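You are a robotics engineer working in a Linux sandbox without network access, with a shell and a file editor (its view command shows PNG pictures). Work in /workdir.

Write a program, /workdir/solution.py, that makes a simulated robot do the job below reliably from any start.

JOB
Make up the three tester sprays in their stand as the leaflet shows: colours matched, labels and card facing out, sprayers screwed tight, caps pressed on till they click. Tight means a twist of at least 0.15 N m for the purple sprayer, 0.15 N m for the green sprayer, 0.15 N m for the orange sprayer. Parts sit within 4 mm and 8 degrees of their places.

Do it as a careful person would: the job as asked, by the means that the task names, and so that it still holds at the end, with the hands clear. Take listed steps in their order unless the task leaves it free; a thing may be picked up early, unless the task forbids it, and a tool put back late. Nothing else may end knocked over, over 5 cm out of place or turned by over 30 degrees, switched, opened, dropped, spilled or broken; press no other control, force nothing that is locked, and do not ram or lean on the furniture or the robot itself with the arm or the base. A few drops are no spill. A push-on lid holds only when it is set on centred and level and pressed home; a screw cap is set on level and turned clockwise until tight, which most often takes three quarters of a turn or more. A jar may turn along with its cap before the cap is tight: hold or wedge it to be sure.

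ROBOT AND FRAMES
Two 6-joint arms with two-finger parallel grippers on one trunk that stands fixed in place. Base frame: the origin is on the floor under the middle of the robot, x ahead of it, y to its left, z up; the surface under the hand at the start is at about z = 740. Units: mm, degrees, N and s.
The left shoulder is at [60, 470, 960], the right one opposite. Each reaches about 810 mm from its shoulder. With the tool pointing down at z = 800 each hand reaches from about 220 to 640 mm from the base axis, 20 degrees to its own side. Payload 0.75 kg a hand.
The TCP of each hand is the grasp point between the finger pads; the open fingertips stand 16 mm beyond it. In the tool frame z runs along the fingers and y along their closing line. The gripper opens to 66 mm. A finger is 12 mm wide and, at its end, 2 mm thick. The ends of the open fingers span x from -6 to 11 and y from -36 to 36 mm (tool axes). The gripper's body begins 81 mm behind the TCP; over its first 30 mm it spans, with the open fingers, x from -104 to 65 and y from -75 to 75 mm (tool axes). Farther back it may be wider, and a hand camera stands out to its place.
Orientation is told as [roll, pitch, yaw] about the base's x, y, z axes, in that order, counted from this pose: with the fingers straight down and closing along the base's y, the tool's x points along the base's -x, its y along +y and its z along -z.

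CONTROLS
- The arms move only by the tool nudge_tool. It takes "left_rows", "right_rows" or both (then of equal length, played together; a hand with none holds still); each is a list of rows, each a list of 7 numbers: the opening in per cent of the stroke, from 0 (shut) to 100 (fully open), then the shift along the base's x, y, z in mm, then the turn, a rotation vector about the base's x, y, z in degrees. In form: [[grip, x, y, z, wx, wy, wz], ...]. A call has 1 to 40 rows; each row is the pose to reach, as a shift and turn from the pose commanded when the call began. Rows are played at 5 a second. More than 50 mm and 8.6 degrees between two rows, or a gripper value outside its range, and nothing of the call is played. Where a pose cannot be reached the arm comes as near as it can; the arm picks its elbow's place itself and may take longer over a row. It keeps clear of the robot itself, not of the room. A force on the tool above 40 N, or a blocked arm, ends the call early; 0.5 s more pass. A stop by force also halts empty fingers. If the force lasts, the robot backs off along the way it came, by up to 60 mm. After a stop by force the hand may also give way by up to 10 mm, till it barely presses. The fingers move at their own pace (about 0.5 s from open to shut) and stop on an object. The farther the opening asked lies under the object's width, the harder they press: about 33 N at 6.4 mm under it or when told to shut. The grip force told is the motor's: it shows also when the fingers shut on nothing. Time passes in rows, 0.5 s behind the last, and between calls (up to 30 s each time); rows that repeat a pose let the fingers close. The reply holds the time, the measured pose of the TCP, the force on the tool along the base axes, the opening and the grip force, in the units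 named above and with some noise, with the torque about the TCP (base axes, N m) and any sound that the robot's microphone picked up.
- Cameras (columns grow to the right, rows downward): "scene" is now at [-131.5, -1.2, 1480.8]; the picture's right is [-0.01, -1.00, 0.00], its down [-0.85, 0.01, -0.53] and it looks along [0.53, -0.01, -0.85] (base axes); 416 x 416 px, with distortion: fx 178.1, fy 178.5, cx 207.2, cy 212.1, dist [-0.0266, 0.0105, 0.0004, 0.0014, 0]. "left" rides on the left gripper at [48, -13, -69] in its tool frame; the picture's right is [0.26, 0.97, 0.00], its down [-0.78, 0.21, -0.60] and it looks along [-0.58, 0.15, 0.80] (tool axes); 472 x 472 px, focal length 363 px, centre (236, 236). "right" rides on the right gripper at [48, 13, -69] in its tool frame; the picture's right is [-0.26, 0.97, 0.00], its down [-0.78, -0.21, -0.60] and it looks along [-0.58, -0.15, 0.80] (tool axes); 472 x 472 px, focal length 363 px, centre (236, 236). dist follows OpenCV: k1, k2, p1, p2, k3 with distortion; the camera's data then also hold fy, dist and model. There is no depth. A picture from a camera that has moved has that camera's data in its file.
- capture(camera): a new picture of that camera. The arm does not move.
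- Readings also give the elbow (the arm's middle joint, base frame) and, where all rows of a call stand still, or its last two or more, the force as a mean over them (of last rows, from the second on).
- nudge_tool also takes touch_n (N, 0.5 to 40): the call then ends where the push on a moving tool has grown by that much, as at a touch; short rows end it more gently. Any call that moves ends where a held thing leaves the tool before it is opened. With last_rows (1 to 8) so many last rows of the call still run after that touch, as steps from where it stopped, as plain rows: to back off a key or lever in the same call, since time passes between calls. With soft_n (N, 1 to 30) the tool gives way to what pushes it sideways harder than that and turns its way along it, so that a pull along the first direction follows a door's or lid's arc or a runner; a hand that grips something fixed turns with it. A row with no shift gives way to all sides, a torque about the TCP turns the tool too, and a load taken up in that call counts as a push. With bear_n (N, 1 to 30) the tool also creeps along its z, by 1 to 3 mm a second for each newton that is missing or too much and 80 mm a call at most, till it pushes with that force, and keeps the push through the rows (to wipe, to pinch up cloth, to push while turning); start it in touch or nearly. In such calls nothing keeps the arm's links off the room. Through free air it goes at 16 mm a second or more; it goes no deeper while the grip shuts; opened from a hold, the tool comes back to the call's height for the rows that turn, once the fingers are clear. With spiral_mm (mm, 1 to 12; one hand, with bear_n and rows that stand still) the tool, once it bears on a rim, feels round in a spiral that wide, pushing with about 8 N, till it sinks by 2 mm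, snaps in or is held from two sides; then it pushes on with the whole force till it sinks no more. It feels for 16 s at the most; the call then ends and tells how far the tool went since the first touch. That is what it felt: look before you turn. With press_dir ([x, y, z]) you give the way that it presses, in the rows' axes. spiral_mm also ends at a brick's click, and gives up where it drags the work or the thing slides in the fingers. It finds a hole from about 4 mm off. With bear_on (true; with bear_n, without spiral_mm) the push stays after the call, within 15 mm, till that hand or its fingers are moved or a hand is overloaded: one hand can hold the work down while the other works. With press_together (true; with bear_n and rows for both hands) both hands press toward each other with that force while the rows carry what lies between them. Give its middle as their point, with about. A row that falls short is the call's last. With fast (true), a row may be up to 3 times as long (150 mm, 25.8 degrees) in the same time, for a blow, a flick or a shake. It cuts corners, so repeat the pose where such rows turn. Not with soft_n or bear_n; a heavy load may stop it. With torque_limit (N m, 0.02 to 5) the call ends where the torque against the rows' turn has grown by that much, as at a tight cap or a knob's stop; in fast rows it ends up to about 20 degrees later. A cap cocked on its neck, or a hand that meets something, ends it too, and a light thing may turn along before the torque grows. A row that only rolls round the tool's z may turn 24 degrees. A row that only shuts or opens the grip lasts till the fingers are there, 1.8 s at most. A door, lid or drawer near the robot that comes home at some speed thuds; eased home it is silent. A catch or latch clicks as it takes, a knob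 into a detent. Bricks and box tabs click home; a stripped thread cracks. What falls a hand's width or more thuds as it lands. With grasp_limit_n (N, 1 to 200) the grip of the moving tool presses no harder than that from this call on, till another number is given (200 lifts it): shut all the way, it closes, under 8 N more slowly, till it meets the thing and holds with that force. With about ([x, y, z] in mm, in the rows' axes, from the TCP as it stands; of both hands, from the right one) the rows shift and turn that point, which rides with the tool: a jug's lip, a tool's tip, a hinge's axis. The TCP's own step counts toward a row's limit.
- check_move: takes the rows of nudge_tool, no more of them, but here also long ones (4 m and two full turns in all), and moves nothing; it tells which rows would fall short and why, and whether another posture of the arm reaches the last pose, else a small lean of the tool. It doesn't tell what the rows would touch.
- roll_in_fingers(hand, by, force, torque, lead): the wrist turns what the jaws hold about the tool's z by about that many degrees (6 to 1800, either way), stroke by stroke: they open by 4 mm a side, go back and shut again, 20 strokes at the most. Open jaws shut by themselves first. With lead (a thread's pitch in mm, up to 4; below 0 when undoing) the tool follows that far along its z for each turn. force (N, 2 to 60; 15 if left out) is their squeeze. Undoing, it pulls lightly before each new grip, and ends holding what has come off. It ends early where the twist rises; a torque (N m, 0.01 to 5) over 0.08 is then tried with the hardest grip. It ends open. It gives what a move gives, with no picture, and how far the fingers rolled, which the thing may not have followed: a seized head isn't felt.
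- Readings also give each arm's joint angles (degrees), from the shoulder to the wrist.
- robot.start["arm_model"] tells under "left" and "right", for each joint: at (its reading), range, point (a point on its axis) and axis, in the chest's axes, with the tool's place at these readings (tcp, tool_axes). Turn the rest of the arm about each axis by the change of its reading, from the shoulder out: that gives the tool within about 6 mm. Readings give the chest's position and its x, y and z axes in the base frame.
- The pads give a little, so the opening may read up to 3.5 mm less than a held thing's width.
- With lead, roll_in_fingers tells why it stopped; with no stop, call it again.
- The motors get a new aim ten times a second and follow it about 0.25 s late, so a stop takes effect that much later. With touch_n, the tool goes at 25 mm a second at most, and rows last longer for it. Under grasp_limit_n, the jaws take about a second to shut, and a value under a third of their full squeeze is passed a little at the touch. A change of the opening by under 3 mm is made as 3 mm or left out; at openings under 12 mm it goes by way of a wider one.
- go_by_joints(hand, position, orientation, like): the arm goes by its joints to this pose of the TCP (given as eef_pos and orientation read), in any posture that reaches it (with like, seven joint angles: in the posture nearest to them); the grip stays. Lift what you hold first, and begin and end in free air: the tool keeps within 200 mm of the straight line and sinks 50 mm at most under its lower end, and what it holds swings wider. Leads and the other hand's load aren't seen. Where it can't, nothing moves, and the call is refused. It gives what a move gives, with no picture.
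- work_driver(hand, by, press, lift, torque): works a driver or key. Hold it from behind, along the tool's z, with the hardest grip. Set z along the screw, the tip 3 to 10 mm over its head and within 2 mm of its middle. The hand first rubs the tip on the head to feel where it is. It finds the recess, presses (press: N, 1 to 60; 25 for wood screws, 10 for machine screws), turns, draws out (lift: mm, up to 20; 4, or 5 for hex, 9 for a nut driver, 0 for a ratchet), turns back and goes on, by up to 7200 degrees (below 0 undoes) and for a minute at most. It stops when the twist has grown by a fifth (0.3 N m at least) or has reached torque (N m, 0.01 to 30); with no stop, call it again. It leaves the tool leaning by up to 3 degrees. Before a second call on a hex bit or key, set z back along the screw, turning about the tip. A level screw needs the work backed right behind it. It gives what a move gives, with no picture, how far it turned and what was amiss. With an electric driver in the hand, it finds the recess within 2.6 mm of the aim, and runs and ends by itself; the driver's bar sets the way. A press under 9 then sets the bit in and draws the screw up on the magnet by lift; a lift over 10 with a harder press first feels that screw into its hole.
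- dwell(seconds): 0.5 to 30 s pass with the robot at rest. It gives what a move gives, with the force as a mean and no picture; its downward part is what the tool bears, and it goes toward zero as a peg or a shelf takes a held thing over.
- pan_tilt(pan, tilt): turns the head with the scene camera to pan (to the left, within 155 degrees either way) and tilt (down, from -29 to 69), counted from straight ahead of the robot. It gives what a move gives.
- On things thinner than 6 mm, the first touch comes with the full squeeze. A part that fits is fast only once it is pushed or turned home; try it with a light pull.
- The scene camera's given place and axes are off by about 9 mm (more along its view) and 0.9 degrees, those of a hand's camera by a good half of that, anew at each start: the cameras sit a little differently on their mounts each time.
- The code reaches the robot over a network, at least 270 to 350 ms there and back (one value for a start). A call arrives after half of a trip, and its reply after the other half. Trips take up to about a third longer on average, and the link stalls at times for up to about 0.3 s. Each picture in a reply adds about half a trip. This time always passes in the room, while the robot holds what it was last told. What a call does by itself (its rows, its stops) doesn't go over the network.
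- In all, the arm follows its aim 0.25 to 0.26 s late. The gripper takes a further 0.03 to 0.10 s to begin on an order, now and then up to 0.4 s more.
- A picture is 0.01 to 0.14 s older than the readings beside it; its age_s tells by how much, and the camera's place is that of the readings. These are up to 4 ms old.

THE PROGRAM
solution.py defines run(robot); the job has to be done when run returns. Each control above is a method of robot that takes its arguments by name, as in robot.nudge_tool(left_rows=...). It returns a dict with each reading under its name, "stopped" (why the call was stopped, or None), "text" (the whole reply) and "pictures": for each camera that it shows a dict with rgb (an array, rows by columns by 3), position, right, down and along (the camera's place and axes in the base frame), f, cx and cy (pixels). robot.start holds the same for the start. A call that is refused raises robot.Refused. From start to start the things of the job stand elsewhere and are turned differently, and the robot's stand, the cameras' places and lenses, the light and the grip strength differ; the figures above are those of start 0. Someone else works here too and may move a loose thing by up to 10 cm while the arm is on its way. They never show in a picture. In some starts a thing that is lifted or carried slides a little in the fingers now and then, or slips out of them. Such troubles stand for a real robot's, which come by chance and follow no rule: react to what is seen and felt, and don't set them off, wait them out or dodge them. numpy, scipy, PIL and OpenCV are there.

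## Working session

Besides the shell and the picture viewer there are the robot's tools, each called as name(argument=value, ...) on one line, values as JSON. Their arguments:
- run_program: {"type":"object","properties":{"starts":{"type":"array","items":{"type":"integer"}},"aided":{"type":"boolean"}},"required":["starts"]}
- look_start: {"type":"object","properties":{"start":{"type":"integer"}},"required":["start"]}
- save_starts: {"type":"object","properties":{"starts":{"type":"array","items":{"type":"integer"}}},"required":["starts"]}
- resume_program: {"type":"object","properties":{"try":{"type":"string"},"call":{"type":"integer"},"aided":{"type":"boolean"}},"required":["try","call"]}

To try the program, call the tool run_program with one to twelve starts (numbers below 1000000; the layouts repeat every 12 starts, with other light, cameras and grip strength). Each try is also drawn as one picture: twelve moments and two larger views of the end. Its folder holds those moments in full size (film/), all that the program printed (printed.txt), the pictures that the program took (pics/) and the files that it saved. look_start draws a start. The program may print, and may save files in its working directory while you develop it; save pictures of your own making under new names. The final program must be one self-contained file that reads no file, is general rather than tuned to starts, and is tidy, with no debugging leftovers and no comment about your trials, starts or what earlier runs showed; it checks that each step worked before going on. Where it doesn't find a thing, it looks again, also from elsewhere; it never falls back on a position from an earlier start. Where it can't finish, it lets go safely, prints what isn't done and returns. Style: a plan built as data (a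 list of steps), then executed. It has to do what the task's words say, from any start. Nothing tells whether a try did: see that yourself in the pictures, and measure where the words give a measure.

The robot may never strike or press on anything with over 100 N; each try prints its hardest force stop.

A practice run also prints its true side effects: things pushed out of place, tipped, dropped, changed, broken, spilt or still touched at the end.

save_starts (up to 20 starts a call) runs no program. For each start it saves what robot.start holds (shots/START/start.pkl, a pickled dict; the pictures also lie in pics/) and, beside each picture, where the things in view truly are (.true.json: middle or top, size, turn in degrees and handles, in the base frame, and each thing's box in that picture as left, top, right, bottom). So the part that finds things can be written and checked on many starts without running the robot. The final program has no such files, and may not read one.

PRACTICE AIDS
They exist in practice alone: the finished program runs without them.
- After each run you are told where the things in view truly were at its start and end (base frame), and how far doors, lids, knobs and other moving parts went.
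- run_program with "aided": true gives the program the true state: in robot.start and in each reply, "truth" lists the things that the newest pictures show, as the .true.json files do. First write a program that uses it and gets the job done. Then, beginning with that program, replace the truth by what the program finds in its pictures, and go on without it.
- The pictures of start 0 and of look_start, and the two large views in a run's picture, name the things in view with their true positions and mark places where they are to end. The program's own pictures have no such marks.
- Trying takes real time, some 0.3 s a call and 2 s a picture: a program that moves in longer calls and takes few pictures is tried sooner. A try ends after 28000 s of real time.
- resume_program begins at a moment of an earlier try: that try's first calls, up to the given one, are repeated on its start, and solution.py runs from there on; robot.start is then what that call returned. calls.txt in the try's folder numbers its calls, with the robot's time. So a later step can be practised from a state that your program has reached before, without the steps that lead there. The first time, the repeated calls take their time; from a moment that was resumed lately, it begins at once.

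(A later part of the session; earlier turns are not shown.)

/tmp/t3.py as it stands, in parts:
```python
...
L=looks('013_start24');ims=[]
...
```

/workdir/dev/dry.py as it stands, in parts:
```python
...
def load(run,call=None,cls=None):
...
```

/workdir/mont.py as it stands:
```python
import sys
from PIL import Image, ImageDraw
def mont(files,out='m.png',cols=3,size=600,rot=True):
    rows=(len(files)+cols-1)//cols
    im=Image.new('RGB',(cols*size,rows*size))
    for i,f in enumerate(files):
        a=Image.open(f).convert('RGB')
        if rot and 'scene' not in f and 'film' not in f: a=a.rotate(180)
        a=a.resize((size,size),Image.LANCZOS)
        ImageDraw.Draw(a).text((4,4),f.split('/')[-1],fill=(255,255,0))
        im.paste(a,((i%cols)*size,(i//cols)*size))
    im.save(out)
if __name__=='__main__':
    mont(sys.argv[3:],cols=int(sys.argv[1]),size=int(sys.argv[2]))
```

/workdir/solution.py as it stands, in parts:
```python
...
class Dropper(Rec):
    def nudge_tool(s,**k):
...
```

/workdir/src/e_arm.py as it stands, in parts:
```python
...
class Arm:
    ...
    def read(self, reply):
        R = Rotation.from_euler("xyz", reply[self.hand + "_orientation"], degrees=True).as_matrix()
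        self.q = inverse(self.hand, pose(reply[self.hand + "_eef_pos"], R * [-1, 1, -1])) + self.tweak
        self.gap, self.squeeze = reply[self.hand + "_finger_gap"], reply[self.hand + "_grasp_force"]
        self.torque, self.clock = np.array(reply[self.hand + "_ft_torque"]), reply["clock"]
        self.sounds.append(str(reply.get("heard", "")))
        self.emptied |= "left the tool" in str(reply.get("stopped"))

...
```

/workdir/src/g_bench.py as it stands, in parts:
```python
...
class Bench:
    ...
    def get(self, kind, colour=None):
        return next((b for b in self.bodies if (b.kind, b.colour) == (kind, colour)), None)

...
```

```bash
cd /workdir && cat dev/cl.py; python3 dev/cl.py 029_start155 678 698 "green sprayer" | cut -c1-260; sed -n 676,700p runs/029_start155/calls.txt | cut -c1-200
```

```text
"""python3 dev/cl.py RUN A B [name-substr] : calls A..B"""
import pickle,sys,numpy as np
np.set_printoptions(precision=1,suppress=True,linewidth=200)
D=pickle.load(open(f'/workdir/runs/{sys.argv[1]}/log.pkl','rb'));L=D['log'];base=int(sys.argv[5]) if len(sys.argv)>5 else 0
for i in range(int(sys.argv[2]),int(sys.argv[3])+1):
    n,k,o,t=L[i-base];h=k.get('hand') or k.get('camera') or ('left' if 'left_rows' in k else 'right')
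    s=f'{i} {n[:5]} {h[0]} t={o.get("clock",0):.0f}'
    if n=='nudge_tool': r=np.array(k[h+'_rows']);s+=f' n={len(r)} {r[-1].round(0).astype(int).tolist()} {k.get("grasp_limit_n","")}'
    if h+'_eef_pos' in o and n!='capture': s+=f" p={np.array(o[h+'_eef_pos']).round().astype(int).tolist()} gap={o[h+'_finger_gap']} g={o[h+'_grasp_force']} F={np.array(o[h+'_ft_force']).round().astype(int).tolist()} Tz={o[h+'_ft_torque'][2]}"
    if len(sys.argv)>4:
        for t in o.get('truth') or []:
            if sys.argv[4] in t['name']: s+=f" | {t['centre']} y{t['yaw']:.0f} t{t['tilt']:.0f}"
    print(s,o.get('heard',''),(o.get('stopped') or '')[:60])
678 nudge r t=1471 n=2 [67, 3, 2, 4, 0, -1, -1]  p=[501, -158, 854] gap=43.7 g=0.1 F=[2, 1, -1] Tz=0.05 | [500.0, -159.0, 820.0] y-100 t0  
679 nudge r t=1472 n=2 [67, -4, -2, -4, -1, 1, 0]  p=[500, -158, 854] gap=43.7 g=0.1 F=[2, 2, 0] Tz=0.04 | [500.0, -159.0, 820.0] y-100 t0  
680 nudge r t=1475 n=6 [0, 3, -1, -5, 0, 0, 0] 27 p=[500, -158, 854] gap=30.0 g=25.1 F=[0, 0, 1] Tz=-0.02 | [501.0, -158.0, 820.0] y-100 t0  
681 nudge r t=1477 n=5 [0, 2, 0, -6, -1, 1, -20]  p=[502, -158, 853] gap=30.0 g=26.0 F=[-5, -2, 2] Tz=0.03 | [502.0, -158.0, 820.0] y-120 t0  
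682 nudge r t=1478 n=5 [0, 1, -1, -1, 0, 1, -20]  p=[502, -158, 853] gap=30.0 g=25.5 F=[-3, -2, 3] Tz=0.09 | [501.0, -159.0, 819.0] y-140 t0  
683 nudge r t=1480 n=5 [0, 2, -1, 3, 0, 1, -20]  p=[504, -159, 853] gap=30.0 g=25.4 F=[-2, -2, 2] Tz=0.28 | [501.0, -159.0, 820.0] y-156 t1  
684 nudge r t=1482 n=3 [67, -2, 1, 4, 0, 0, 1] 200 p=[504, -158, 853] gap=44.0 g=0.1 F=[0, 0, 0] Tz=0.03 | [500.0, -160.0, 819.0] y-156 t0  
685 nudge r t=1486 n=14 [67, -4, 1, 5, 1, -4, 60]  p=[500, -160, 853] gap=44.0 g=0.1 F=[3, 2, -1] Tz=-0.02 | [500.0, -160.0, 819.0] y-156 t0  
686 nudge r t=1487 n=2 [67, 2, 3, 2, 0, -1, 0]  p=[502, -157, 855] gap=44.0 g=0.0 F=[4, 2, 0] Tz=0.03 | [500.0, -160.0, 819.0] y-156 t0  
687 nudge r t=1488 n=2 [67, -6, -4, -18, -1, 2, 0]  p=[499, -159, 851] gap=44.0 g=0.1 F=[1, -1, 1] Tz=0.01 | [500.0, -160.0, 819.0] y-156 t0  
688 nudge r t=1490 n=2 [67, 7, 2, 20, 1, -2, 0]  p=[499, -158, 853] gap=44.0 g=0.0 F=[0, 0, -2] Tz=-0.01 | [500.0, -160.0, 819.0] y-156 t0  
689 nudge r t=1492 n=6 [0, -3, -2, -10, 0, 1, -1] 27 p=[500, -157, 854] gap=30.0 g=24.4 F=[2, 2, 1] Tz=0.06 | [501.0, -159.0, 820.0] y-154 t1  
690 nudge r t=1494 n=3 [0, 2, 0, -5, 0, 1, -10]  p=[500, -157, 854] gap=29.4 g=22.0 F=[-5, -3, 1] Tz=0.36 | [501.0, -160.0, 820.0] y-157 t1  
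691 nudge r t=1495 n=3 [69, -2, 2, 6, 0, 0, 1] 200 p=[500, -156, 854] gap=45.1 g=0.1 F=[0, 0, -1] Tz=-0.05 | [506.0, -160.0, 821.0] y-153 t5  
692 nudge r t=1497 n=5 [69, 1, 1, 46, 1, -1, 0]  p=[499, -157, 889] gap=45.1 g=0.1 F=[-1, 1, -1] Tz=0.03 | [496.0, -159.0, 839.0] y-154 t16  
693 nudge r t=1499 n=4 [100, -2, -1, 29, 0, 0, 0]  p=[498, -157, 918] gap=66.1 g=0.1 F=[1, 1, -1] Tz=0.03 | [452.0, -158.0, 782.0] y-50 t117  
694 nudge r t=1503 n=9 [100, -12, -31, -2, -24, -13, 13]  p=[487, -186, 927] gap=66.1 g=0.0 F=[-2, -2, 0] Tz=-0.06 | [452.0, -158.0, 782.0] y-50 t117  
695 captu r t=0 | [452.0, -158.0, 782.0] y-50 t117  
696 nudge r t=1508 n=17 [100, -55, 40, -44, -34, -51, -19]  p=[434, -147, 888] gap=66.1 g=0.1 F=[-1, 0, 0] Tz=0.03 | [452.0, -158.0, 782.0] y-50 t117  
697 captu r t=0 | [452.0, -158.0, 782.0] y-50 t117  
698 nudge r t=1511 n=3 [100, -1, 1, 4, 0, 0, 0] 200 p=[434, -147, 888] gap=66.1 g=0.1 F=[1, 2, -1] Tz=0.01 | [452.0, -158.0, 782.0] y-50 t117  
676 1468.6 s nudge_tool
677 1469.9 s nudge_tool
678 1471.2 s nudge_tool
679 1472.5 s nudge_tool
680 1474.6 s nudge_tool
681 1476.6 s nudge_tool
682 1478.5 s nudge_tool
683 1480.4 s nudge_tool
684 1481.9 s nudge_tool
685 1485.8 s nudge_tool
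686 1487.2 s nudge_tool
687 1488.5 s nudge_tool
688 1489.8 s nudge_tool
689 1491.9 s nudge_tool
690 1493.5 s nudge_tool
691 1495.0 s nudge_tool
692 1497.0 s nudge_tool
693 1498.7 s nudge_tool
694 1502.7 s nudge_tool
695 1503.0 s capture
696 1508.4 s nudge_tool
697 1508.9 s capture
698 1511.4 s nudge_tool
699 1513.3 s nudge_tool
700 1515.0 s nudge_tool
```

```bash
cd /workdir && cat src/e_arm.py dev/rec.py; cat dev/lk.py
```

```text
# -------------------------------------------------------------------- arms

OPEN, FULL = 66.0, 200    # the widest opening, and the grip limit that allows the full squeeze
PARKED = np.array([0.0, -20, 110, 0, 90, 0])


def sag(hand, q):
    """How far the joints rest below their aim, for each row of joint angles."""
    def heights(angles):
        elbow, wrist, T = links(hand, angles)
        return np.stack([elbow[..., 2], wrist[..., 2], T[..., 2, 3]], -1)

    levers = np.degrees(heights(q[..., None, :] + 0.01 * np.eye(6)) - heights(q)[..., None, :]) / 10
    return np.sum(levers * [[0, 0, 0], [1.01, 1.22, 0.74], [0, 1.96, 0], [0, 0, 2.48], [0, 0, 1.96], [0, 0, 0]], -1)


def stiction(sags):
    """How far the aim must lead a joint to move it."""
    return [0.3, 0.13, 0.28, 0.15, 0.13, 0.33] + abs(sags) * [0, 0.52, 0.37, 0, 0, 0]


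def subdivide(hand, path, pace):
    """The path of joint angles in steps that one row may make."""
    rows = [path[0]]
    for a, b in zip(path, path[1:]):
        T = forward(hand, np.linspace(a, b, 11))
        steps = offset(T[1:], T[:-1]) * 10 / pace
        rows += list(np.linspace(a, b, int(max(norm(steps[:, :3]).max() / 34, norm(steps[:, 3:]).max() / 6)) + 2)[1:])
    return np.array(rows)


class Arm:
    """Moves one arm along true poses, making up for its sag and friction."""
    COMPLIANCE = np.array([0.3, 0.3, 0.3, 1.0, 1.0, 2.0])    # degrees for each N m

    def __init__(self, robot, hand, calibration):
        self.robot, self.hand, self.calibration = robot, hand, calibration
        self.opening, self.tweak, self.sounds, self.emptied = OPEN, np.zeros(6), [], False
        self.read(robot.start)
        self.aim, self.bias, self.trust = self.q + sag(hand, self.q), np.zeros(6), 0

    def read(self, reply):
        R = Rotation.from_euler("xyz", reply[self.hand + "_orientation"], degrees=True).as_matrix()
        self.q = inverse(self.hand, pose(reply[self.hand + "_eef_pos"], R * [-1, 1, -1])) + self.tweak
        self.gap, self.squeeze = reply[self.hand + "_finger_gap"], reply[self.hand + "_grasp_force"]
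        self.torque, self.clock = np.array(reply[self.hand + "_ft_torque"]), reply["clock"]
        self.sounds.append(str(reply.get("heard", "")))
        self.emptied |= "left the tool" in str(reply.get("stopped"))

    @property
    def T(self):
        return self.calibration.tool(self.hand, self.q)

    @property
    def parked(self):
        return abs(self.q - PARKED).max() < 6

    def angles(self, T):
        return self.calibration.angles(self.hand, T)

    def bodies(self, q):
        """The arm as an obstacle, at these joint angles."""
        elbow, wrist, _ = links(self.hand, q)
        tool = self.calibration.tool(self.hand, q)
        limbs = [Body("limb", None, pose(a, along(b - a)), LIMB) for a, b in ((SHOULDER[self.hand], elbow), (elbow, wrist))]
        return finger_bodies(tool, self.gap) + [Body("palm", None, tool, PALM)] + limbs

    def reset(self, q):
        """Goes to these joint angles by an absolute order, after which the aim is known exactly."""
        aim, side = q + sag(self.hand, q), SIDE[self.hand]
        T = forward(self.hand, aim)
        angles = Rotation.from_matrix(T[:3, :3] * [-1, 1, -1]).as_euler("xyz", degrees=True)
        like = np.insert(q * [side, 1, 1, side, 1, side], 2, 0)
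        try:
            self.read(self.robot.go_by_joints(hand=self.hand, position=T[:3, 3].tolist(), orientation=angles.tolist(),
                                              like=like.tolist()))
            self.aim, self.trust = aim, 3
        except self.robot.Refused:
            self.aim, self.trust = self.q + sag(self.hand, self.q), 0
        self.bias = np.zeros(6)

    def give_way(self, why):
        self.reset(self.q)
        raise Trouble(f"the {self.hand} arm {why}")

    def play(self, aims, **options):
        """Sends these joint aims as rows, and tells whether a torque limit ended them."""
        aims = subdivide(self.hand, [self.aim, *aims], 1.38)[1:]
        for first in range(0, len(aims), 25):
            some = aims[first:first + 25]
            twists = offset(forward(self.hand, some), forward(self.hand, self.aim))
            rows = np.c_[np.full(len(some), 100 * self.opening / OPEN), twists].tolist()
            reply = self.robot.nudge_tool(**{self.hand + "_rows": rows}, **options)
            self.read(reply)
            self.aim = some[-1]
            if "torque_limit" in options and reply["stopped"]:
                twist = self.torque
                self.reset(self.q)
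                self.torque = twist
                return True
            if reply["stopped"] or "out of reach" in reply["text"]:
                self.give_way(reply["stopped"] or "fell short")
        return False

    def follow(self, path, pace=1.0, push=None, free=False, **options):
        """Goes through these joint angles; push is a force and torque (N, N m) to bear at the same time.

        A small miss at the end corrects later aims; in free air, a larger one does too.
        """
        rows = subdivide(self.hand, [self.q, *path], pace)
        moves, sags = np.diff(rows, axis=0), sag(self.hand, rows)
        ways = np.clip(np.r_[moves[:1], moves] / 0.04, -1, 1)
        aims = rows + sags + ways * stiction(sags) + self.bias
        if push is not None:
            J = jacobian(self.hand, rows[-1])
            aims[1:] += self.COMPLIANCE * (np.degrees(J[:3].T @ push[:3]) / 1000 + J[3:].T @ push[3:])
        if self.play(aims, **options):
            return True
        lag = norm(self.T[:3, 3] - self.calibration.tool(self.hand, rows[-1])[:3, 3])
        if lag > 30:
            self.give_way("did not get there")
        if push is None and lag < (12 if free else 4 + 8 / (1 + self.trust)):
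            self.trust = min(self.trust + 1, 4)
            self.bias += (abs(moves[-1]) > 0.1) * np.clip(rows[-1] - self.q, -0.6, 0.6) / self.trust
        return False

    def line(self, T, step=12.0, **options):
        """Goes straight to a pose."""
        start = self.T
        twist = offset(T, start)
        count = int(max(norm(twist[:3]) / step, norm(twist[3:]) / 5)) + 1
        path = self.angles(np.array([nudged(start, twist * (k + 1) / count) for k in range(count)]))
        if leeway(path).min() < min(-3, leeway(self.q) - 1):
            raise Trouble(f"the {self.hand} arm cannot reach there")
        self.follow(path, **options)

    def settle(self, T, within=0.7, point=(0, 0, 0), tries=4):
        """Goes to a pose, and corrects till a point of the tool is that near its place. Returns how near it is."""
        for _ in range(tries):
            self.line(T, free=True)
            miss = norm(carry(self.T, point) - carry(T, point))
            if miss < within:
                break
        return miss

    def jaws(self, opening, force=FULL):
        self.opening, self.emptied = opening, False
        rest = self.q + sag(self.hand, self.q) + self.bias
        self.play(np.tile(rest, (3 if opening else 6, 1)), grasp_limit_n=force)

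    def look(self):
        view = View(self.hand, self.robot.capture(camera=self.hand)["pictures"][self.hand], self.gap)
        self.tweak, self.q = self.tweak + view.q - self.q, view.q
        self.calibration.pose_view(view)
        return view

# ---- dev recorder
import pickle,time,traceback,base64,zlib
np.set_printoptions(precision=1,suppress=True,linewidth=200)
class Capped(BaseException): pass
class Rec:
    def __init__(s,robot):
        global REC
        REC=s;s.robot=robot;s.Refused=robot.Refused;s.start=robot.start;s.log=[('start',{},s.slim(robot.start),0)];s.t0=time.time();s.looks=[];s.snaps={};s.truth=None;s.job=None;s.base=0;s.clock=0
    def slim(s,o):
        o={k:v for k,v in o.items() if k not in('pictures','arm_model')}
        if 'text' in o: o['text']='\n'.join(l for l in o['text'].split('\n') if l.split(':')[0] not in o and 'joints allow' not in l)
        return o
    def __getattr__(s,name):
        def call(**k):
            if len(s.log)>CAP: raise Capped()
            try: o=getattr(s.robot,name)(**k)
            except s.Refused as e:
                s.log.append((name,k,{'refused':str(e)},time.time()-s.t0));raise
            s.log.append((name,k,s.slim(o),time.time()-s.t0));s.truth=o.get('truth') if name=='capture' else None;s.clock=o.get('clock',s.clock)
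            if s.log[-1][2].get('text','').strip() and name!='capture': print('   [%d] >>'%s.n,s.log[-1][2]['text'].strip()[:300].replace('\n',' / '))
            if o.get('stopped'): print('   [%d] stopped:'%s.n,o['stopped'])
            if 'heard' in o: print('   [%d] heard'%s.n,o['heard'])
            return o
        return call
    @property
    def n(s): return s.base+len(s.log)-1
    def save(s): pickle.dump(dict(log=s.log,looks=s.looks,snaps=s.snaps,field=s.job.planner.clutter.field.astype(np.float16) if s.job and s.job.planner else None),open('log.pkl','wb'))
def bodies_state(job): return [(b.kind,b.colour,b.T.copy()) for b in job.bodies]
def snap(tag):
    j=REC.job;c=j.calibration;K=c.KEPT
    if j.planner is None or tag.startswith('park') or any(s['call']==REC.n for s in REC.snaps.values()): return
    tag=str(REC.n)+' '+tag
    REC.snaps[tag]=dict(call=REC.n,x=c.x[:K].copy(),info=np.linalg.inv(np.linalg.inv(c.info)[:K,:K]),bodies=bodies_state(j),pockets=j.pockets,
        arms={h:{k:v for k,v in a.__dict__.items() if k not in('robot','calibration')} for h,a in j.arms.items()},extra=dict(clicked=set(j.clicked)),seated=[j.bodies.index(b) for b in j.seated if b in j.bodies],mounted={c:j.bodies.index(b) for c,b in j.mounted.items() if b in j.bodies},doubted=[j.bodies.index(b) for b in j.doubted if b in j.bodies])
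    for a in REC.snaps[tag]['arms'].values(): a['sounds']=[s for s in a['sounds'] if s]
    print(f'== {tag} t={REC.clock:.0f}')
def restore(job,blob):
    S,filled=pickle.loads(zlib.decompress(base64.b64decode(blob)));c=job.calibration;c.x=np.array(S['x']);c.mean=c.x.copy();c.info=np.array(S['info']);REC.base=S['call']
    job.bodies[:]=[Body(k,col,np.array(T)) for k,col,T in S['bodies']];job.stand=job.bodies[0];job.pockets=S['pockets'];job.__dict__.update(S['extra']);job.doubted={job.bodies[i] for i in S['doubted']};job.seated={job.bodies[i] for i in S.get("seated",[])};job.stand.shape=stand_shape(job.pockets);job.mounted={c:job.bodies[i] for c,i in S.get('mounted',{}).items()}
    for h,a in job.arms.items(): a.__dict__.update(S['arms'][h])
    C=Clutter.__new__(Clutter);C.field=ndimage.distance_transform_edt(~filled,10.)-5;job.planner=Planner(c,job.bodies,C)
_look=Arm.look
def look(arm):
    v=_look(arm);REC.looks.append(dict(call=REC.n,hand=v.hand,gap=v.gap,T=v.T.copy(),tool=v.tool.copy(),bodies=bodies_state(REC.job),truth=REC.truth));return v
Arm.look=look
TNAMES={**{('bottle',i):b+' tester bottle' for i,b in enumerate(('lavender','lime','sandal'))},('card',None):'tester card',
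 **{(k,i):c+n for i,c in enumerate(COLOURS) for n,k in((' scent cartridge','cartridge'),(' sprayer','sprayer'),(' spray cap','cap'))}}
def note(what,part=None,**k):
    s=f'[{REC.n}] {what} {part or ""} '+' '.join(f'{a}={v:.2f}' if isinstance(v,(float,np.floating)) else f'{a}={v}' for a,v in k.items())
    for t in REC.truth or []:
        if part is not None and t['name']==TNAMES.get((part.kind,part.colour)):
            s+=f" TRUE mine-{part.middle-t['centre']} tilt {t['tilt']}/{angle(part.axis,UP):.1f} yaw {t['yaw']:.0f}"+(f"/{wrap(heading(part.T[:3,0])-90):.0f}" if part.kind in('bottle','card') else '')
    print(s)
def tr(part):
    for t in REC.log[-1][2].get('truth') or []:
        if t['name']==TNAMES.get((part.kind,part.colour)): return f"{t['centre']} y{t['yaw']:.0f} t{t['tilt']}"
exec(open('/workdir/dev/ld.py').read())
def looks(run):
    "dict call -> view (posed as in the run) with bodies before the look, truth"
    run='/workdir/runs/'+run;D=pickle.load(open(run+'/log.pkl','rb'))
    fs=sorted([f for f in glob.glob(run+'/pics/*.png') if not f.endswith('scene.png') and '/000_' not in f],key=lambda f:int(os.path.basename(f).split('_')[0]))
    fs=fs[len(fs)-len(D['looks']):]
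    class Lazy(dict):
        def __missing__(s,c):
            k=s.calls.index(c);l=D['looks'][k];v=View(l['hand'],loadpic(fs[k]),l['gap']);v.T=l['T'];v.tool=l['tool'];v.call=c
            v.bodies=[Body(*b) for b in l['bodies']];v.truth={NAMES[t['name']]:t for t in l['truth'] or [] if t['name'] in NAMES};v.info=l;s[c]=v;return v
    L=Lazy();L.calls=[l['call'] for l in D['looks']];L.D=D;return L
def get(B,k,c=None): return next(b for b in B if (b.kind,b.colour)==(k,c))
if __name__=='__main__':
    ims=[]
    for a in sys.argv[2:]:
        run,cs=a.split(':');L=looks(run)
        for c in cs.split(','):
            v=L[int(c.rstrip('o'))];im=draw(v,v.bodies if c.endswith('o') else [],1,c.endswith('o'));cv2.putText(im,c,(5,20),0,.6,(255,255,0),2);ims.append(im)
    n=int(sys.argv[1]);sheet([ims[i:i+n] for i in range(0,len(ims),n)])
```

```bash
cd /workdir && cat > dev/stick.py <<'E'
import pickle,glob,re,numpy as np,sys
rows=[]
for run in sorted(glob.glob('runs/02[0569]_start*')):
    D=pickle.load(open(run+'/log.pkl','rb'));L=D['log'];txt=open(run+'/out.txt').read()
    for m in re.finditer(r'\[(\d+)\] firm (\w+) sprayer k=(\d+) n=(\d+) stopped=(\w+) twist=([\d.-]+)',txt):
        i=int(m[1]);name=m[2]+' sprayer'
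        def tr(j):
            for t in L[j][2].get('truth') or []:
                if t['name']==name: return t
        h='left' if 'left_rows' in L[i][1] or L[i][1].get('hand')=='left' else 'right'
        j=i
        while L[j][1].get('grasp_limit_n')!=27: j-=1
        o=i+1
        t0,t1,t2=tr(i),tr(o),tr(o+1)
        if not(t0 and t1 and t2): continue
        last=f'[{i}] tight' in txt
        rows.append((run[5:],i,h,last,int(m[3]),m[5],float(m[6]),L[j][2][h+'_finger_gap'],L[i][2][h+'_finger_gap'],L[j][2][h+'_grasp_force'],L[i][2][h+'_grasp_force'],t0['tilt'],t1['tilt'],t2['tilt']))
print(len(rows),'firm ends;',sum(r[3] for r in rows),'last')
for r in rows:
    if max(r[-2:])>1.5 or r[7]-r[8]>0.45: print(r)
tw=np.array([r[6] for r in rows]);last=np.array([r[3] for r in rows])
print('twist first',np.percentile(tw[~last],[0,10,50,90,100]),'last',np.percentile(tw[last],[0,10,50,90,100]))
print('stopped',sum(r[5]=='True' for r in rows))
E
python3 dev/stick.py
```

```text
286 firm ends; 142 last
('020_start85', 653, 'right', False, 12, 'False', 0.28, 29.8, 29.2, 26.0, 24.9, 1, 0, 0)
('020_start86', 612, 'left', True, 2, 'False', 0.38, 29.7, 29.0, 24.2, 22.2, 1, 0, 0)
('020_start86', 872, 'right', True, 4, 'False', 0.42, 30.1, 29.4, 23.8, 22.5, 1, 0, 0)
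('020_start87', 662, 'right', True, 4, 'False', 0.47, 30.2, 29.6, 25.0, 24.1, 0, 0, 0)
('020_start88', 1188, 'right', True, 2, 'False', 0.44, 29.9, 29.2, 24.8, 24.0, 0, 0, 0)
('020_start89', 757, 'left', False, 8, 'False', 0.37, 30.1, 29.3, 21.1, 21.0, 1, 0, 0)
('020_start91', 507, 'left', False, 8, 'False', 0.32, 29.9, 29.1, 30.2, 30.4, 1, 0, 0)
('020_start91', 512, 'left', True, 2, 'False', 0.45, 29.9, 29.4, 29.5, 29.4, 1, 0, 0)
('020_start91', 796, 'right', False, 12, 'False', 0.38, 29.9, 29.4, 29.8, 29.5, 0, 0, 0)
('020_start94', 585, 'right', False, 16, 'False', 0.59, 29.9, 29.3, 28.9, 28.5, 3, 0, 0)
('020_start94', 592, 'right', True, 4, 'False', 0.57, 29.9, 29.3, 28.7, 27.6, 0, 0, 0)
('020_start95', 654, 'right', False, 16, 'False', 0.49, 30.0, 29.3, 26.3, 25.5, 1, 0, 0)
('020_start95', 662, 'right', True, 4, 'False', 0.47, 30.0, 29.3, 25.5, 26.2, 0, 0, 0)
('020_start95', 790, 'right', True, 2, 'False', 0.33, 29.8, 29.3, 26.3, 26.3, 0, 0, 0)
('020_start95', 916, 'right', True, 6, 'False', 0.52, 29.8, 29.3, 26.4, 26.2, 0, 0, 0)
('025_start101', 817, 'right', False, 12, 'False', 0.28, 29.7, 29.2, 28.8, 28.9, 0, 0, 0)
('025_start103', 634, 'left', False, 16, 'False', 0.42, 30.2, 29.4, 25.8, 23.3, 1, 0, 0)
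('025_start104', 1097, 'right', False, 16, 'False', 0.45, 30.1, 29.4, 23.1, 23.1, 0, 0, 0)
('025_start104', 1104, 'right', True, 4, 'False', 0.38, 30.1, 29.4, 23.2, 22.0, 0, 0, 0)
('025_start106', 701, 'right', True, 6, 'False', 0.36, 29.8, 29.2, 20.9, 20.8, 1, 0, 0)
('025_start107', 674, 'right', True, 4, 'False', 0.36, 30.0, 29.4, 25.4, 22.8, 0, 0, 0)
('025_start107', 805, 'right', False, 16, 'False', 0.42, 30.0, 29.1, 24.3, 22.4, 0, 0, 0)
('025_start107', 811, 'right', True, 4, 'False', 0.37, 30.0, 29.1, 24.9, 23.0, 0, 0, 0)
('025_start97', 908, 'right', True, 4, 'False', 0.48, 30.1, 29.5, 25.4, 23.6, 3, 0, 0)
('025_start97', 1072, 'right', True, 4, 'False', 0.41, 29.9, 29.3, 25.7, 23.9, 0, 0, 0)
('025_start98', 748, 'right', False, 4, 'False', 0.32, 29.9, 29.2, 25.0, 22.3, 0, 0, 0)
('025_start98', 755, 'right', True, 4, 'False', 0.35, 30.1, 29.2, 25.6, 23.7, 0, 0, 0)
('025_start99', 601, 'right', True, 4, 'False', 0.44, 30.0, 29.4, 25.7, 23.4, 0, 0, 0)
('026_start109', 812, 'right', False, 16, 'False', 0.39, 29.9, 29.3, 28.1, 26.7, 0, 0, 0)
('026_start109', 818, 'right', True, 4, 'False', 0.39, 29.9, 29.1, 27.9, 27.7, 0, 0, 0)
('026_start110', 883, 'right', False, 16, 'False', 0.43, 30.1, 29.6, 23.8, 23.5, 0, 0, 0)
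('026_start110', 889, 'right', True, 2, 'False', 0.28, 29.9, 29.4, 25.6, 23.8, 0, 0, 0)
('026_start110', 966, 'right', False, 15, 'False', 0.59, 29.9, 29.3, 24.4, 22.3, 1, 0, 0)
('026_start110', 972, 'right', True, 2, 'False', 0.34, 29.9, 29.3, 24.9, 23.3, 1, 0, 0)
('026_start112', 913, 'right', True, 4, 'False', 0.39, 30.3, 29.2, 24.7, 21.7, 0, 0, 0)
('026_start113', 785, 'left', False, 12, 'False', 0.33, 30.0, 29.4, 24.7, 23.0, 1, 0, 0)
('026_start113', 793, 'left', True, 4, 'False', 0.33, 30.0, 29.2, 24.9, 22.9, 1, 0, 0)
('026_start113', 923, 'right', True, 4, 'False', 0.33, 30.0, 29.2, 25.0, 22.3, 1, 0, 0)
('026_start113', 1062, 'right', True, 4, 'False', 0.34, 30.2, 29.7, 25.0, 23.7, 0, 0, 0)
('026_start118', 721, 'right', True, 4, 'False', 0.47, 30.1, 29.4, 19.8, 20.0, 0, 0, 0)
('029_start144', 1034, 'right', False, 4, 'False', 0.37, 29.7, 29.0, 28.9, 27.1, 0, 0, 0)
('029_start145', 877, 'right', True, 4, 'False', 0.34, 29.9, 29.4, 25.2, 22.5, 1, 0, 0)
('029_start147', 929, 'right', False, 16, 'False', 0.44, 30.0, 29.5, 24.5, 23.5, 0, 0, 0)
('029_start147', 936, 'right', True, 4, 'False', 0.47, 30.0, 29.5, 24.4, 22.8, 0, 0, 0)
('029_start149', 822, 'right', True, 4, 'False', 0.33, 30.2, 29.3, 25.0, 21.9, 1, 0, 0)
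('029_start150', 537, 'left', True, 2, 'False', 0.44, 29.8, 29.2, 27.9, 27.8, 1, 0, 0)
('029_start150', 716, 'right', True, 2, 'False', 0.33, 29.8, 29.2, 28.0, 28.0, 0, 0, 0)
('029_start151', 818, 'right', True, 4, 'False', 0.26, 30.0, 29.4, 19.7, 18.3, 1, 0, 0)
('029_start152', 930, 'right', True, 4, 'False', 0.39, 30.0, 29.4, 24.5, 21.7, 0, 0, 0)
('029_start154', 559, 'left', False, 16, 'False', 0.39, 30.1, 29.2, 23.3, 22.7, 1, 0, 0)
('029_start154', 566, 'left', True, 2, 'False', 0.28, 30.0, 29.5, 23.4, 22.9, 0, 0, 0)
('029_start155', 690, 'right', True, 2, 'False', 0.36, 30.0, 29.4, 24.4, 22.0, 1, 5, 16)
twist first [-0.05  0.28  0.37  0.49  0.66] last [-0.05  0.28  0.38  0.54  0.66]
stopped 6
```

```bash
cd /workdir && python3 dev/lk.py 4 029_start155:613,617,620,695,697 2>&1 | tail -3; grep -n "^== " runs/029_start155/out.txt | sed -n 1,40p
```

```text
  File "/workdir/dev/lk.py", line 9, in __missing__
    k=s.calls.index(c);l=D['looks'][k];v=View(l['hand'],loadpic(fs[k]),l['gap']);v.T=l['T'];v.tool=l['tool'];v.call=c
ValueError: 617 is not in list
2:== 64 survey t=122
8:== 85 recovered t=190
12:== 106 make_room sprayer 2 t=255
25:== 141 make_room sprayer 1 t=330
38:== 177 make_room cap 1 t=399
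62:== 262 place bottle 0 t=583
75:== 304 place bottle 1 t=668
88:== 347 place bottle 2 t=750
102:== 384 place cartridge 0 t=820
108:== 405 recovered t=867
117:== 435 recovered t=940
134:== 495 place cartridge 1 t=1086
148:== 535 place cartridge 2 t=1157
152:== 549 recovered t=1192
179:== 705 recovered t=1527
186:== 728 recovered t=1577
213:== 884 screw sprayer 0 t=1904
217:== 900 recovered t=1940
251:== 1066 screw sprayer 2 t=2253
255:== 1082 recovered t=2291
259:== 1099 recovered t=2333
263:== 1116 recovered t=2375
```

```bash
cd /workdir && python3 - <<'E'
import pickle
L=pickle.load(open('runs/029_start155/log.pkl','rb'))['log']
calls={i:L[i][1] for i in (689,690,691,692,693)}
src=f'''
CALLS={calls!r}
def show(tag,o):
    t=[t for t in o.get("truth") or [] if t["name"] in("green sprayer","lime tester bottle")]
    print(tag,o.get("right_eef_pos"),o.get("right_finger_gap"),o.get("right_grasp_force"),o.get("right_ft_force"),o.get("right_ft_torque"),[(x["centre"],x["yaw"],x["tilt"]) for x in t],o.get("stopped"))
def run(robot):
    show("start",robot.start)
    show("pic",robot.capture(camera="right"))
    show(691,robot.nudge_tool(**CALLS[691]))
    show("pic",robot.capture(camera="right"))
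    show("dwell",robot.dwell(seconds=2))
    show(692,robot.nudge_tool(**CALLS[692]))
    show("pic",robot.capture(camera="right"))
'''
open('solution.py','w').write(src)
print(calls[691])
E
```

```text
{'right_rows': [[68.78787878787878, -1.899535641118291, 1.7738902961338567, 6.3324841075464064, 0.4439821993378358, -0.3361219668395337, 0.8301063484393276], [68.78787878787878, -1.899535641118291, 1.7738902961338567, 6.3324841075464064, 0.4439821993378358, -0.3361219668395337, 0.8301063484393276], [68.78787878787878, -1.899535641118291, 1.7738902961338567, 6.3324841075464064, 0.4439821993378358, -0.3361219668395337, 0.8301063484393276]], 'grasp_limit_n': 200}
```

resume_program(try="029_start155", call=690, aided=true)

```text
start 155: the program ran to its end; ended at 1502 s after 6 calls; force stops 0; side effects: none; picture: runs/030_start155/film.png
truly, at the start (base frame, mm): lavender tester bottle middle [501.0, 169.0, 786.0], turned -169.0 degrees; purple scent cartridge middle [613.0, -364.0, 762.0], turned 170.0 degrees; lime tester bottle middle [544.0, 102.0, 786.0], turned -78.0 degrees; green scent cartridge middle [368.0, -270.0, 762.0], turned -115.0 degrees; sandal tester bottle middle [362.0, 68.0, 786.0], turned -142.0 degrees; orange scent cartridge middle [608.0, -169.0, 762.0], turned 3.0 degrees; tester card middle [399.0, -160.0, 772.0], turned -90.0 degrees; purple sprayer middle [482.0, -547.0, 756.0], turned 0.0 degrees; purple spray cap middle [553.0, 3.0, 752.0], turned -148.0 degrees; green sprayer middle [515.0, -315.0, 759.0], turned -112.0 degrees; green spray cap middle [608.0, -114.0, 752.0], turned -55.0 degrees; orange sprayer middle [280.0, -175.0, 756.0], turned 78.0 degrees; orange spray cap middle [612.0, 142.0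, 752.0], turned -108.0 degrees; trial floor cleaner bottle middle [415.0, 260.0, 813.0], turned -55.0 degrees; trial bathroom cleaner bottle middle [495.0, 260.0, 813.0], turned 80.0 degrees; trial toilet cleaner bottle middle [580.0, 256.0, 815.0], turned -115.0 degrees
truly, at the end (base frame, mm): lavender tester bottle middle [500.0, -85.0, 792.0], turned -89.0 degrees; purple scent cartridge middle [499.0, -84.0, 824.0], turned -160.0 degrees; lime tester bottle middle [500.0, -160.0, 792.0], turned -90.0 degrees; sandal tester bottle middle [500.0, -234.0, 792.0], turned -90.0 degrees; orange scent cartridge middle [499.0, -234.0, 824.0], turned 75.0 degrees; tester card middle [399.0, -160.0, 772.0], turned -90.0 degrees; purple sprayer middle [569.0, -538.0, 756.0], turned -75.0 degrees; purple spray cap middle [553.0, 3.0, 752.0], turned -148.0 degrees; green sprayer middle [500.0, -160.0, 819.0], turned -153.0 degrees; green spray cap middle [390.0, -58.0, 752.0], turned -96.0 degrees; orange sprayer middle [280.0, -175.0, 756.0], turned 78.0 degrees; orange spray cap middle [612.0, 142.0, 752.0], turned -108.0 degrees; tester leaflet middle [771.0, -120.0, 873.0], turned -93.0 degrees; trial floor cleaner price card middle [402.0, 484.0, 770.0], turned -90.0 degrees; trial toilet cleaner price card middle [402.0, 392.0, 770.0], turned -90.0 degrees; trial bathroom cleaner price card middle [402.0, 576.0, 770.0], turned -90.0 degrees
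start [499.6, -156.5, 853.7] 29.4 22.6 [-4.0, -2.7, 0.6] [-0.05, 0.05, 0.35] [([500.0, -160.0, 792.0], -94.0, 1), ([501.0, -160.0, 820.0], -157.0, 1)] None
pic None None None None None [([500.0, -160.0, 792.0], -94.0, 1), ([501.0, -160.0, 820.0], -157.0, 1)] None
691 [499.7, -156.4, 853.7] 45.1 0.1 [-1.3, -0.6, -1.0] [-0.04, -0.06, -0.01] [([500.0, -160.0, 792.0], -90.0, 0), ([500.0, -160.0, 819.0], -153.0, 0)] None
pic None None None None None [([500.0, -160.0, 792.0], -90.0, 0), ([500.0, -160.0, 819.0], -153.0, 0)] None
dwell [499.7, -156.3, 854.0] 45.1 0.1 [0.1, -0.8, -0.2] [0.0, -0.02, -0.01] [([500.0, -160.0, 792.0], -90.0, 0), ([500.0, -160.0, 819.0], -153.0, 0)] None
692 [499.0, -156.8, 889.2] 45.1 0.1 [1.0, 0.9, -1.5] [0.03, -0.04, -0.03] [([500.0, -160.0, 792.0], -90.0, 0), ([500.0, -160.0, 819.0], -153.0, 0)] None
pic None None None None None [([500.0, -160.0, 792.0], -90.0, 0), ([500.0, -160.0, 819.0], -153.0, 0)] None
```

```bash
cd /workdir && sed -i '0,/    show("pic",robot.capture(camera="right"))/{/    show("pic",robot.capture(camera="right"))/d}' solution.py && tail -9 solution.py
```

```text
    t=[t for t in o.get("truth") or [] if t["name"] in("green sprayer","lime tester bottle")]
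    print(tag,o.get("right_eef_pos"),o.get("right_finger_gap"),o.get("right_grasp_force"),o.get("right_ft_force"),o.get("right_ft_torque"),[(x["centre"],x["yaw"],x["tilt"]) for x in t],o.get("stopped"))
def run(robot):
    show("start",robot.start)
    show(691,robot.nudge_tool(**CALLS[691]))
    show("pic",robot.capture(camera="right"))
    show("dwell",robot.dwell(seconds=2))
    show(692,robot.nudge_tool(**CALLS[692]))
    show("pic",robot.capture(camera="right"))
```

resume_program(try="029_start155", call=690, aided=true)

```text
start 155: the program ran to its end; ended at 1501 s after 5 calls; force stops 0; side effects: tester green sprayer is still touched; picture: runs/031_start155/film.png
truly, at the start (base frame, mm): lavender tester bottle middle [501.0, 169.0, 786.0], turned -169.0 degrees; purple scent cartridge middle [613.0, -364.0, 762.0], turned 170.0 degrees; lime tester bottle middle [544.0, 102.0, 786.0], turned -78.0 degrees; green scent cartridge middle [368.0, -270.0, 762.0], turned -115.0 degrees; sandal tester bottle middle [362.0, 68.0, 786.0], turned -142.0 degrees; orange scent cartridge middle [608.0, -169.0, 762.0], turned 3.0 degrees; tester card middle [399.0, -160.0, 772.0], turned -90.0 degrees; purple sprayer middle [482.0, -547.0, 756.0], turned 0.0 degrees; purple spray cap middle [553.0, 3.0, 752.0], turned -148.0 degrees; green sprayer middle [515.0, -315.0, 759.0], turned -112.0 degrees; green spray cap middle [608.0, -114.0, 752.0], turned -55.0 degrees; orange sprayer middle [280.0, -175.0, 756.0], turned 78.0 degrees; orange spray cap middle [612.0, 142.0, 752.0], turned -108.0 degrees; trial floor cleaner bottle middle [415.0, 260.0, 813.0], turned -55.0 degrees; trial bathroom cleaner bottle middle [495.0, 260.0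, 813.0], turned 80.0 degrees; trial toilet cleaner bottle middle [580.0, 256.0, 815.0], turned -115.0 degrees
truly, at the end (base frame, mm): lavender tester bottle middle [500.0, -85.0, 792.0], turned -89.0 degrees; purple scent cartridge middle [499.0, -84.0, 824.0], turned -160.0 degrees; lime tester bottle middle [502.0, -159.0, 812.0], turned -90.0 degrees; sandal tester bottle middle [500.0, -234.0, 792.0], turned -90.0 degrees; orange scent cartridge middle [499.0, -234.0, 824.0], turned 75.0 degrees; tester card middle [399.0, -160.0, 772.0], turned -90.0 degrees; purple sprayer middle [569.0, -538.0, 756.0], turned -75.0 degrees; purple spray cap middle [553.0, 3.0, 752.0], turned -148.0 degrees; green sprayer middle [495.0, -159.0, 838.0], turned -152.0 degrees; green spray cap middle [390.0, -58.0, 752.0], turned -96.0 degrees; orange sprayer middle [280.0, -175.0, 756.0], turned 78.0 degrees; orange spray cap middle [612.0, 142.0, 752.0], turned -108.0 degrees; tester leaflet middle [771.0, -120.0, 873.0], turned -93.0 degrees; trial floor cleaner price card middle [402.0, 484.0, 770.0], turned -90.0 degrees; trial toilet cleaner price card middle [402.0, 392.0, 770.0], turned -90.0 degrees; trial bathroom cleaner price card middle [402.0, 576.0, 770.0], turned -90.0 degrees
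start [499.6, -156.5, 853.7] 29.4 22.6 [-4.0, -2.7, 0.6] [-0.05, 0.05, 0.35] [([500.0, -160.0, 792.0], -94.0, 1), ([501.0, -160.0, 820.0], -157.0, 1)] None
691 [499.6, -156.4, 853.6] 45.1 0.2 [-0.2, 0.1, -0.9] [-0.02, -0.02, -0.04] [([504.0, -160.0, 793.0], -90.0, 5), ([506.0, -160.0, 821.0], -153.0, 5)] None
pic None None None None None [([504.0, -160.0, 793.0], -90.0, 5), ([506.0, -160.0, 821.0], -153.0, 5)] None
dwell [499.5, -156.3, 853.7] 45.1 0.0 [1.4, 0.7, 0.5] [-0.04, 0.0, 0.0] [([504.0, -160.0, 794.0], -90.0, 5), ([506.0, -159.0, 821.0], -153.0, 5)] None
692 [498.7, -157.0, 888.8] 45.1 0.0 [0.7, 0.1, -1.6] [0.06, 0.02, 0.03] [([502.0, -159.0, 812.0], -90.0, 15), ([495.0, -159.0, 838.0], -152.0, 15)] None
pic None None None None None [([502.0, -159.0, 812.0], -90.0, 15), ([495.0, -159.0, 838.0], -152.0, 15)] None
```

```bash
cd /workdir; ls runs/031_start155/pics runs/030_start155/pics; python3 mont.py 3 472 $(ls runs/030_start155/pics/*right.png | tail -2 | head -1) $(ls runs/031_start155/pics/*right.png | tail -2)
```

```text
runs/030_start155/pics:
749_right.json
749_right.png
751_right.json
751_right.png
754_right.json
754_right.png

runs/031_start155/pics:
751_right.json
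751_right.png
754_right.json
754_right.png
```

View /workdir/m.png

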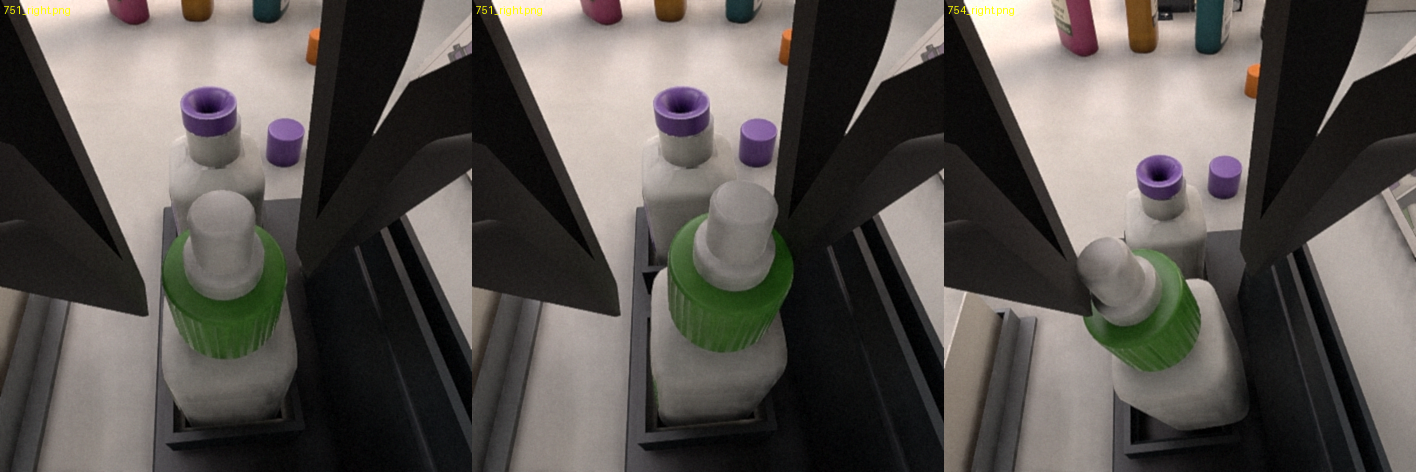

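```bash
cd /workdir && python3 - <<'E'
s=open('solution.py').read()
s=s[:s.index('def run')]+'''
def run(robot):
    show(691,robot.nudge_tool(**CALLS[691]))
    robot.capture(camera="right")
    show("shut",robot.nudge_tool(right_rows=[[0,0,0,0,0,0,0]]*6,grasp_limit_n=12))
    show("open",robot.nudge_tool(right_rows=[[69,0,0,0,0,0,0]]*3,grasp_limit_n=200))
    show(692,robot.nudge_tool(**CALLS[692]))
'''
open('solution.py','w').write(s)
E
```

```text
(no output)
```

resume_program(try="029_start155", call=690, aided=true)

```text
start 155: the program ran to its end; ended at 1503 s after 5 calls; force stops 0; side effects: none; picture: runs/032_start155/film.png
truly, at the start (base frame, mm): lavender tester bottle middle [501.0, 169.0, 786.0], turned -169.0 degrees; purple scent cartridge middle [613.0, -364.0, 762.0], turned 170.0 degrees; lime tester bottle middle [544.0, 102.0, 786.0], turned -78.0 degrees; green scent cartridge middle [368.0, -270.0, 762.0], turned -115.0 degrees; sandal tester bottle middle [362.0, 68.0, 786.0], turned -142.0 degrees; orange scent cartridge middle [608.0, -169.0, 762.0], turned 3.0 degrees; tester card middle [399.0, -160.0, 772.0], turned -90.0 degrees; purple sprayer middle [482.0, -547.0, 756.0], turned 0.0 degrees; purple spray cap middle [553.0, 3.0, 752.0], turned -148.0 degrees; green sprayer middle [515.0, -315.0, 759.0], turned -112.0 degrees; green spray cap middle [608.0, -114.0, 752.0], turned -55.0 degrees; orange sprayer middle [280.0, -175.0, 756.0], turned 78.0 degrees; orange spray cap middle [612.0, 142.0, 752.0], turned -108.0 degrees; trial floor cleaner bottle middle [415.0, 260.0, 813.0], turned -55.0 degrees; trial bathroom cleaner bottle middle [495.0, 260.0, 813.0], turned 80.0 degrees; trial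 toilet cleaner bottle middle [580.0, 256.0, 815.0], turned -115.0 degrees
truly, at the end (base frame, mm): lavender tester bottle middle [500.0, -85.0, 792.0], turned -89.0 degrees; purple scent cartridge middle [499.0, -84.0, 824.0], turned -160.0 degrees; lime tester bottle middle [501.0, -159.0, 792.0], turned -90.0 degrees; sandal tester bottle middle [500.0, -234.0, 792.0], turned -90.0 degrees; orange scent cartridge middle [499.0, -234.0, 824.0], turned 75.0 degrees; tester card middle [399.0, -160.0, 772.0], turned -90.0 degrees; purple sprayer middle [569.0, -538.0, 756.0], turned -75.0 degrees; purple spray cap middle [553.0, 3.0, 752.0], turned -148.0 degrees; green sprayer middle [501.0, -159.0, 819.0], turned -153.0 degrees; green spray cap middle [390.0, -58.0, 752.0], turned -96.0 degrees; orange sprayer middle [280.0, -175.0, 756.0], turned 78.0 degrees; orange spray cap middle [612.0, 142.0, 752.0], turned -108.0 degrees; tester leaflet middle [771.0, -120.0, 873.0], turned -93.0 degrees; trial floor cleaner price card middle [402.0, 484.0, 770.0], turned -90.0 degrees; trial toilet cleaner price card middle [402.0, 392.0, 770.0], turned -90.0 degrees; trial bathroom cleaner price card middle [402.0, 576.0, 770.0], turned -90.0 degrees
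691 [499.6, -156.4, 853.6] 45.1 0.2 [-0.2, 0.1, -0.9] [-0.02, -0.02, -0.04] [([504.0, -160.0, 793.0], -90.0, 5), ([506.0, -160.0, 821.0], -153.0, 5)] None
shut [499.3, -156.0, 853.7] 29.4 9.5 [0.2, -0.7, 0.1] [-0.02, 0.02, 0.03] [([501.0, -159.0, 792.0], -91.0, 0), ([501.0, -159.0, 820.0], -154.0, 0)] None
open [499.0, -156.1, 853.8] 45.4 0.0 [-0.6, -0.2, -0.5] [-0.01, -0.03, 0.02] [([501.0, -159.0, 792.0], -90.0, 0), ([501.0, -159.0, 819.0], -153.0, 0)] None
692 [499.1, -156.3, 889.3] 45.4 0.1 [0.7, 0.2, -1.8] [0.0, -0.02, 0.01] [([501.0, -159.0, 792.0], -90.0, 0), ([501.0, -159.0, 819.0], -153.0, 0)] None
```

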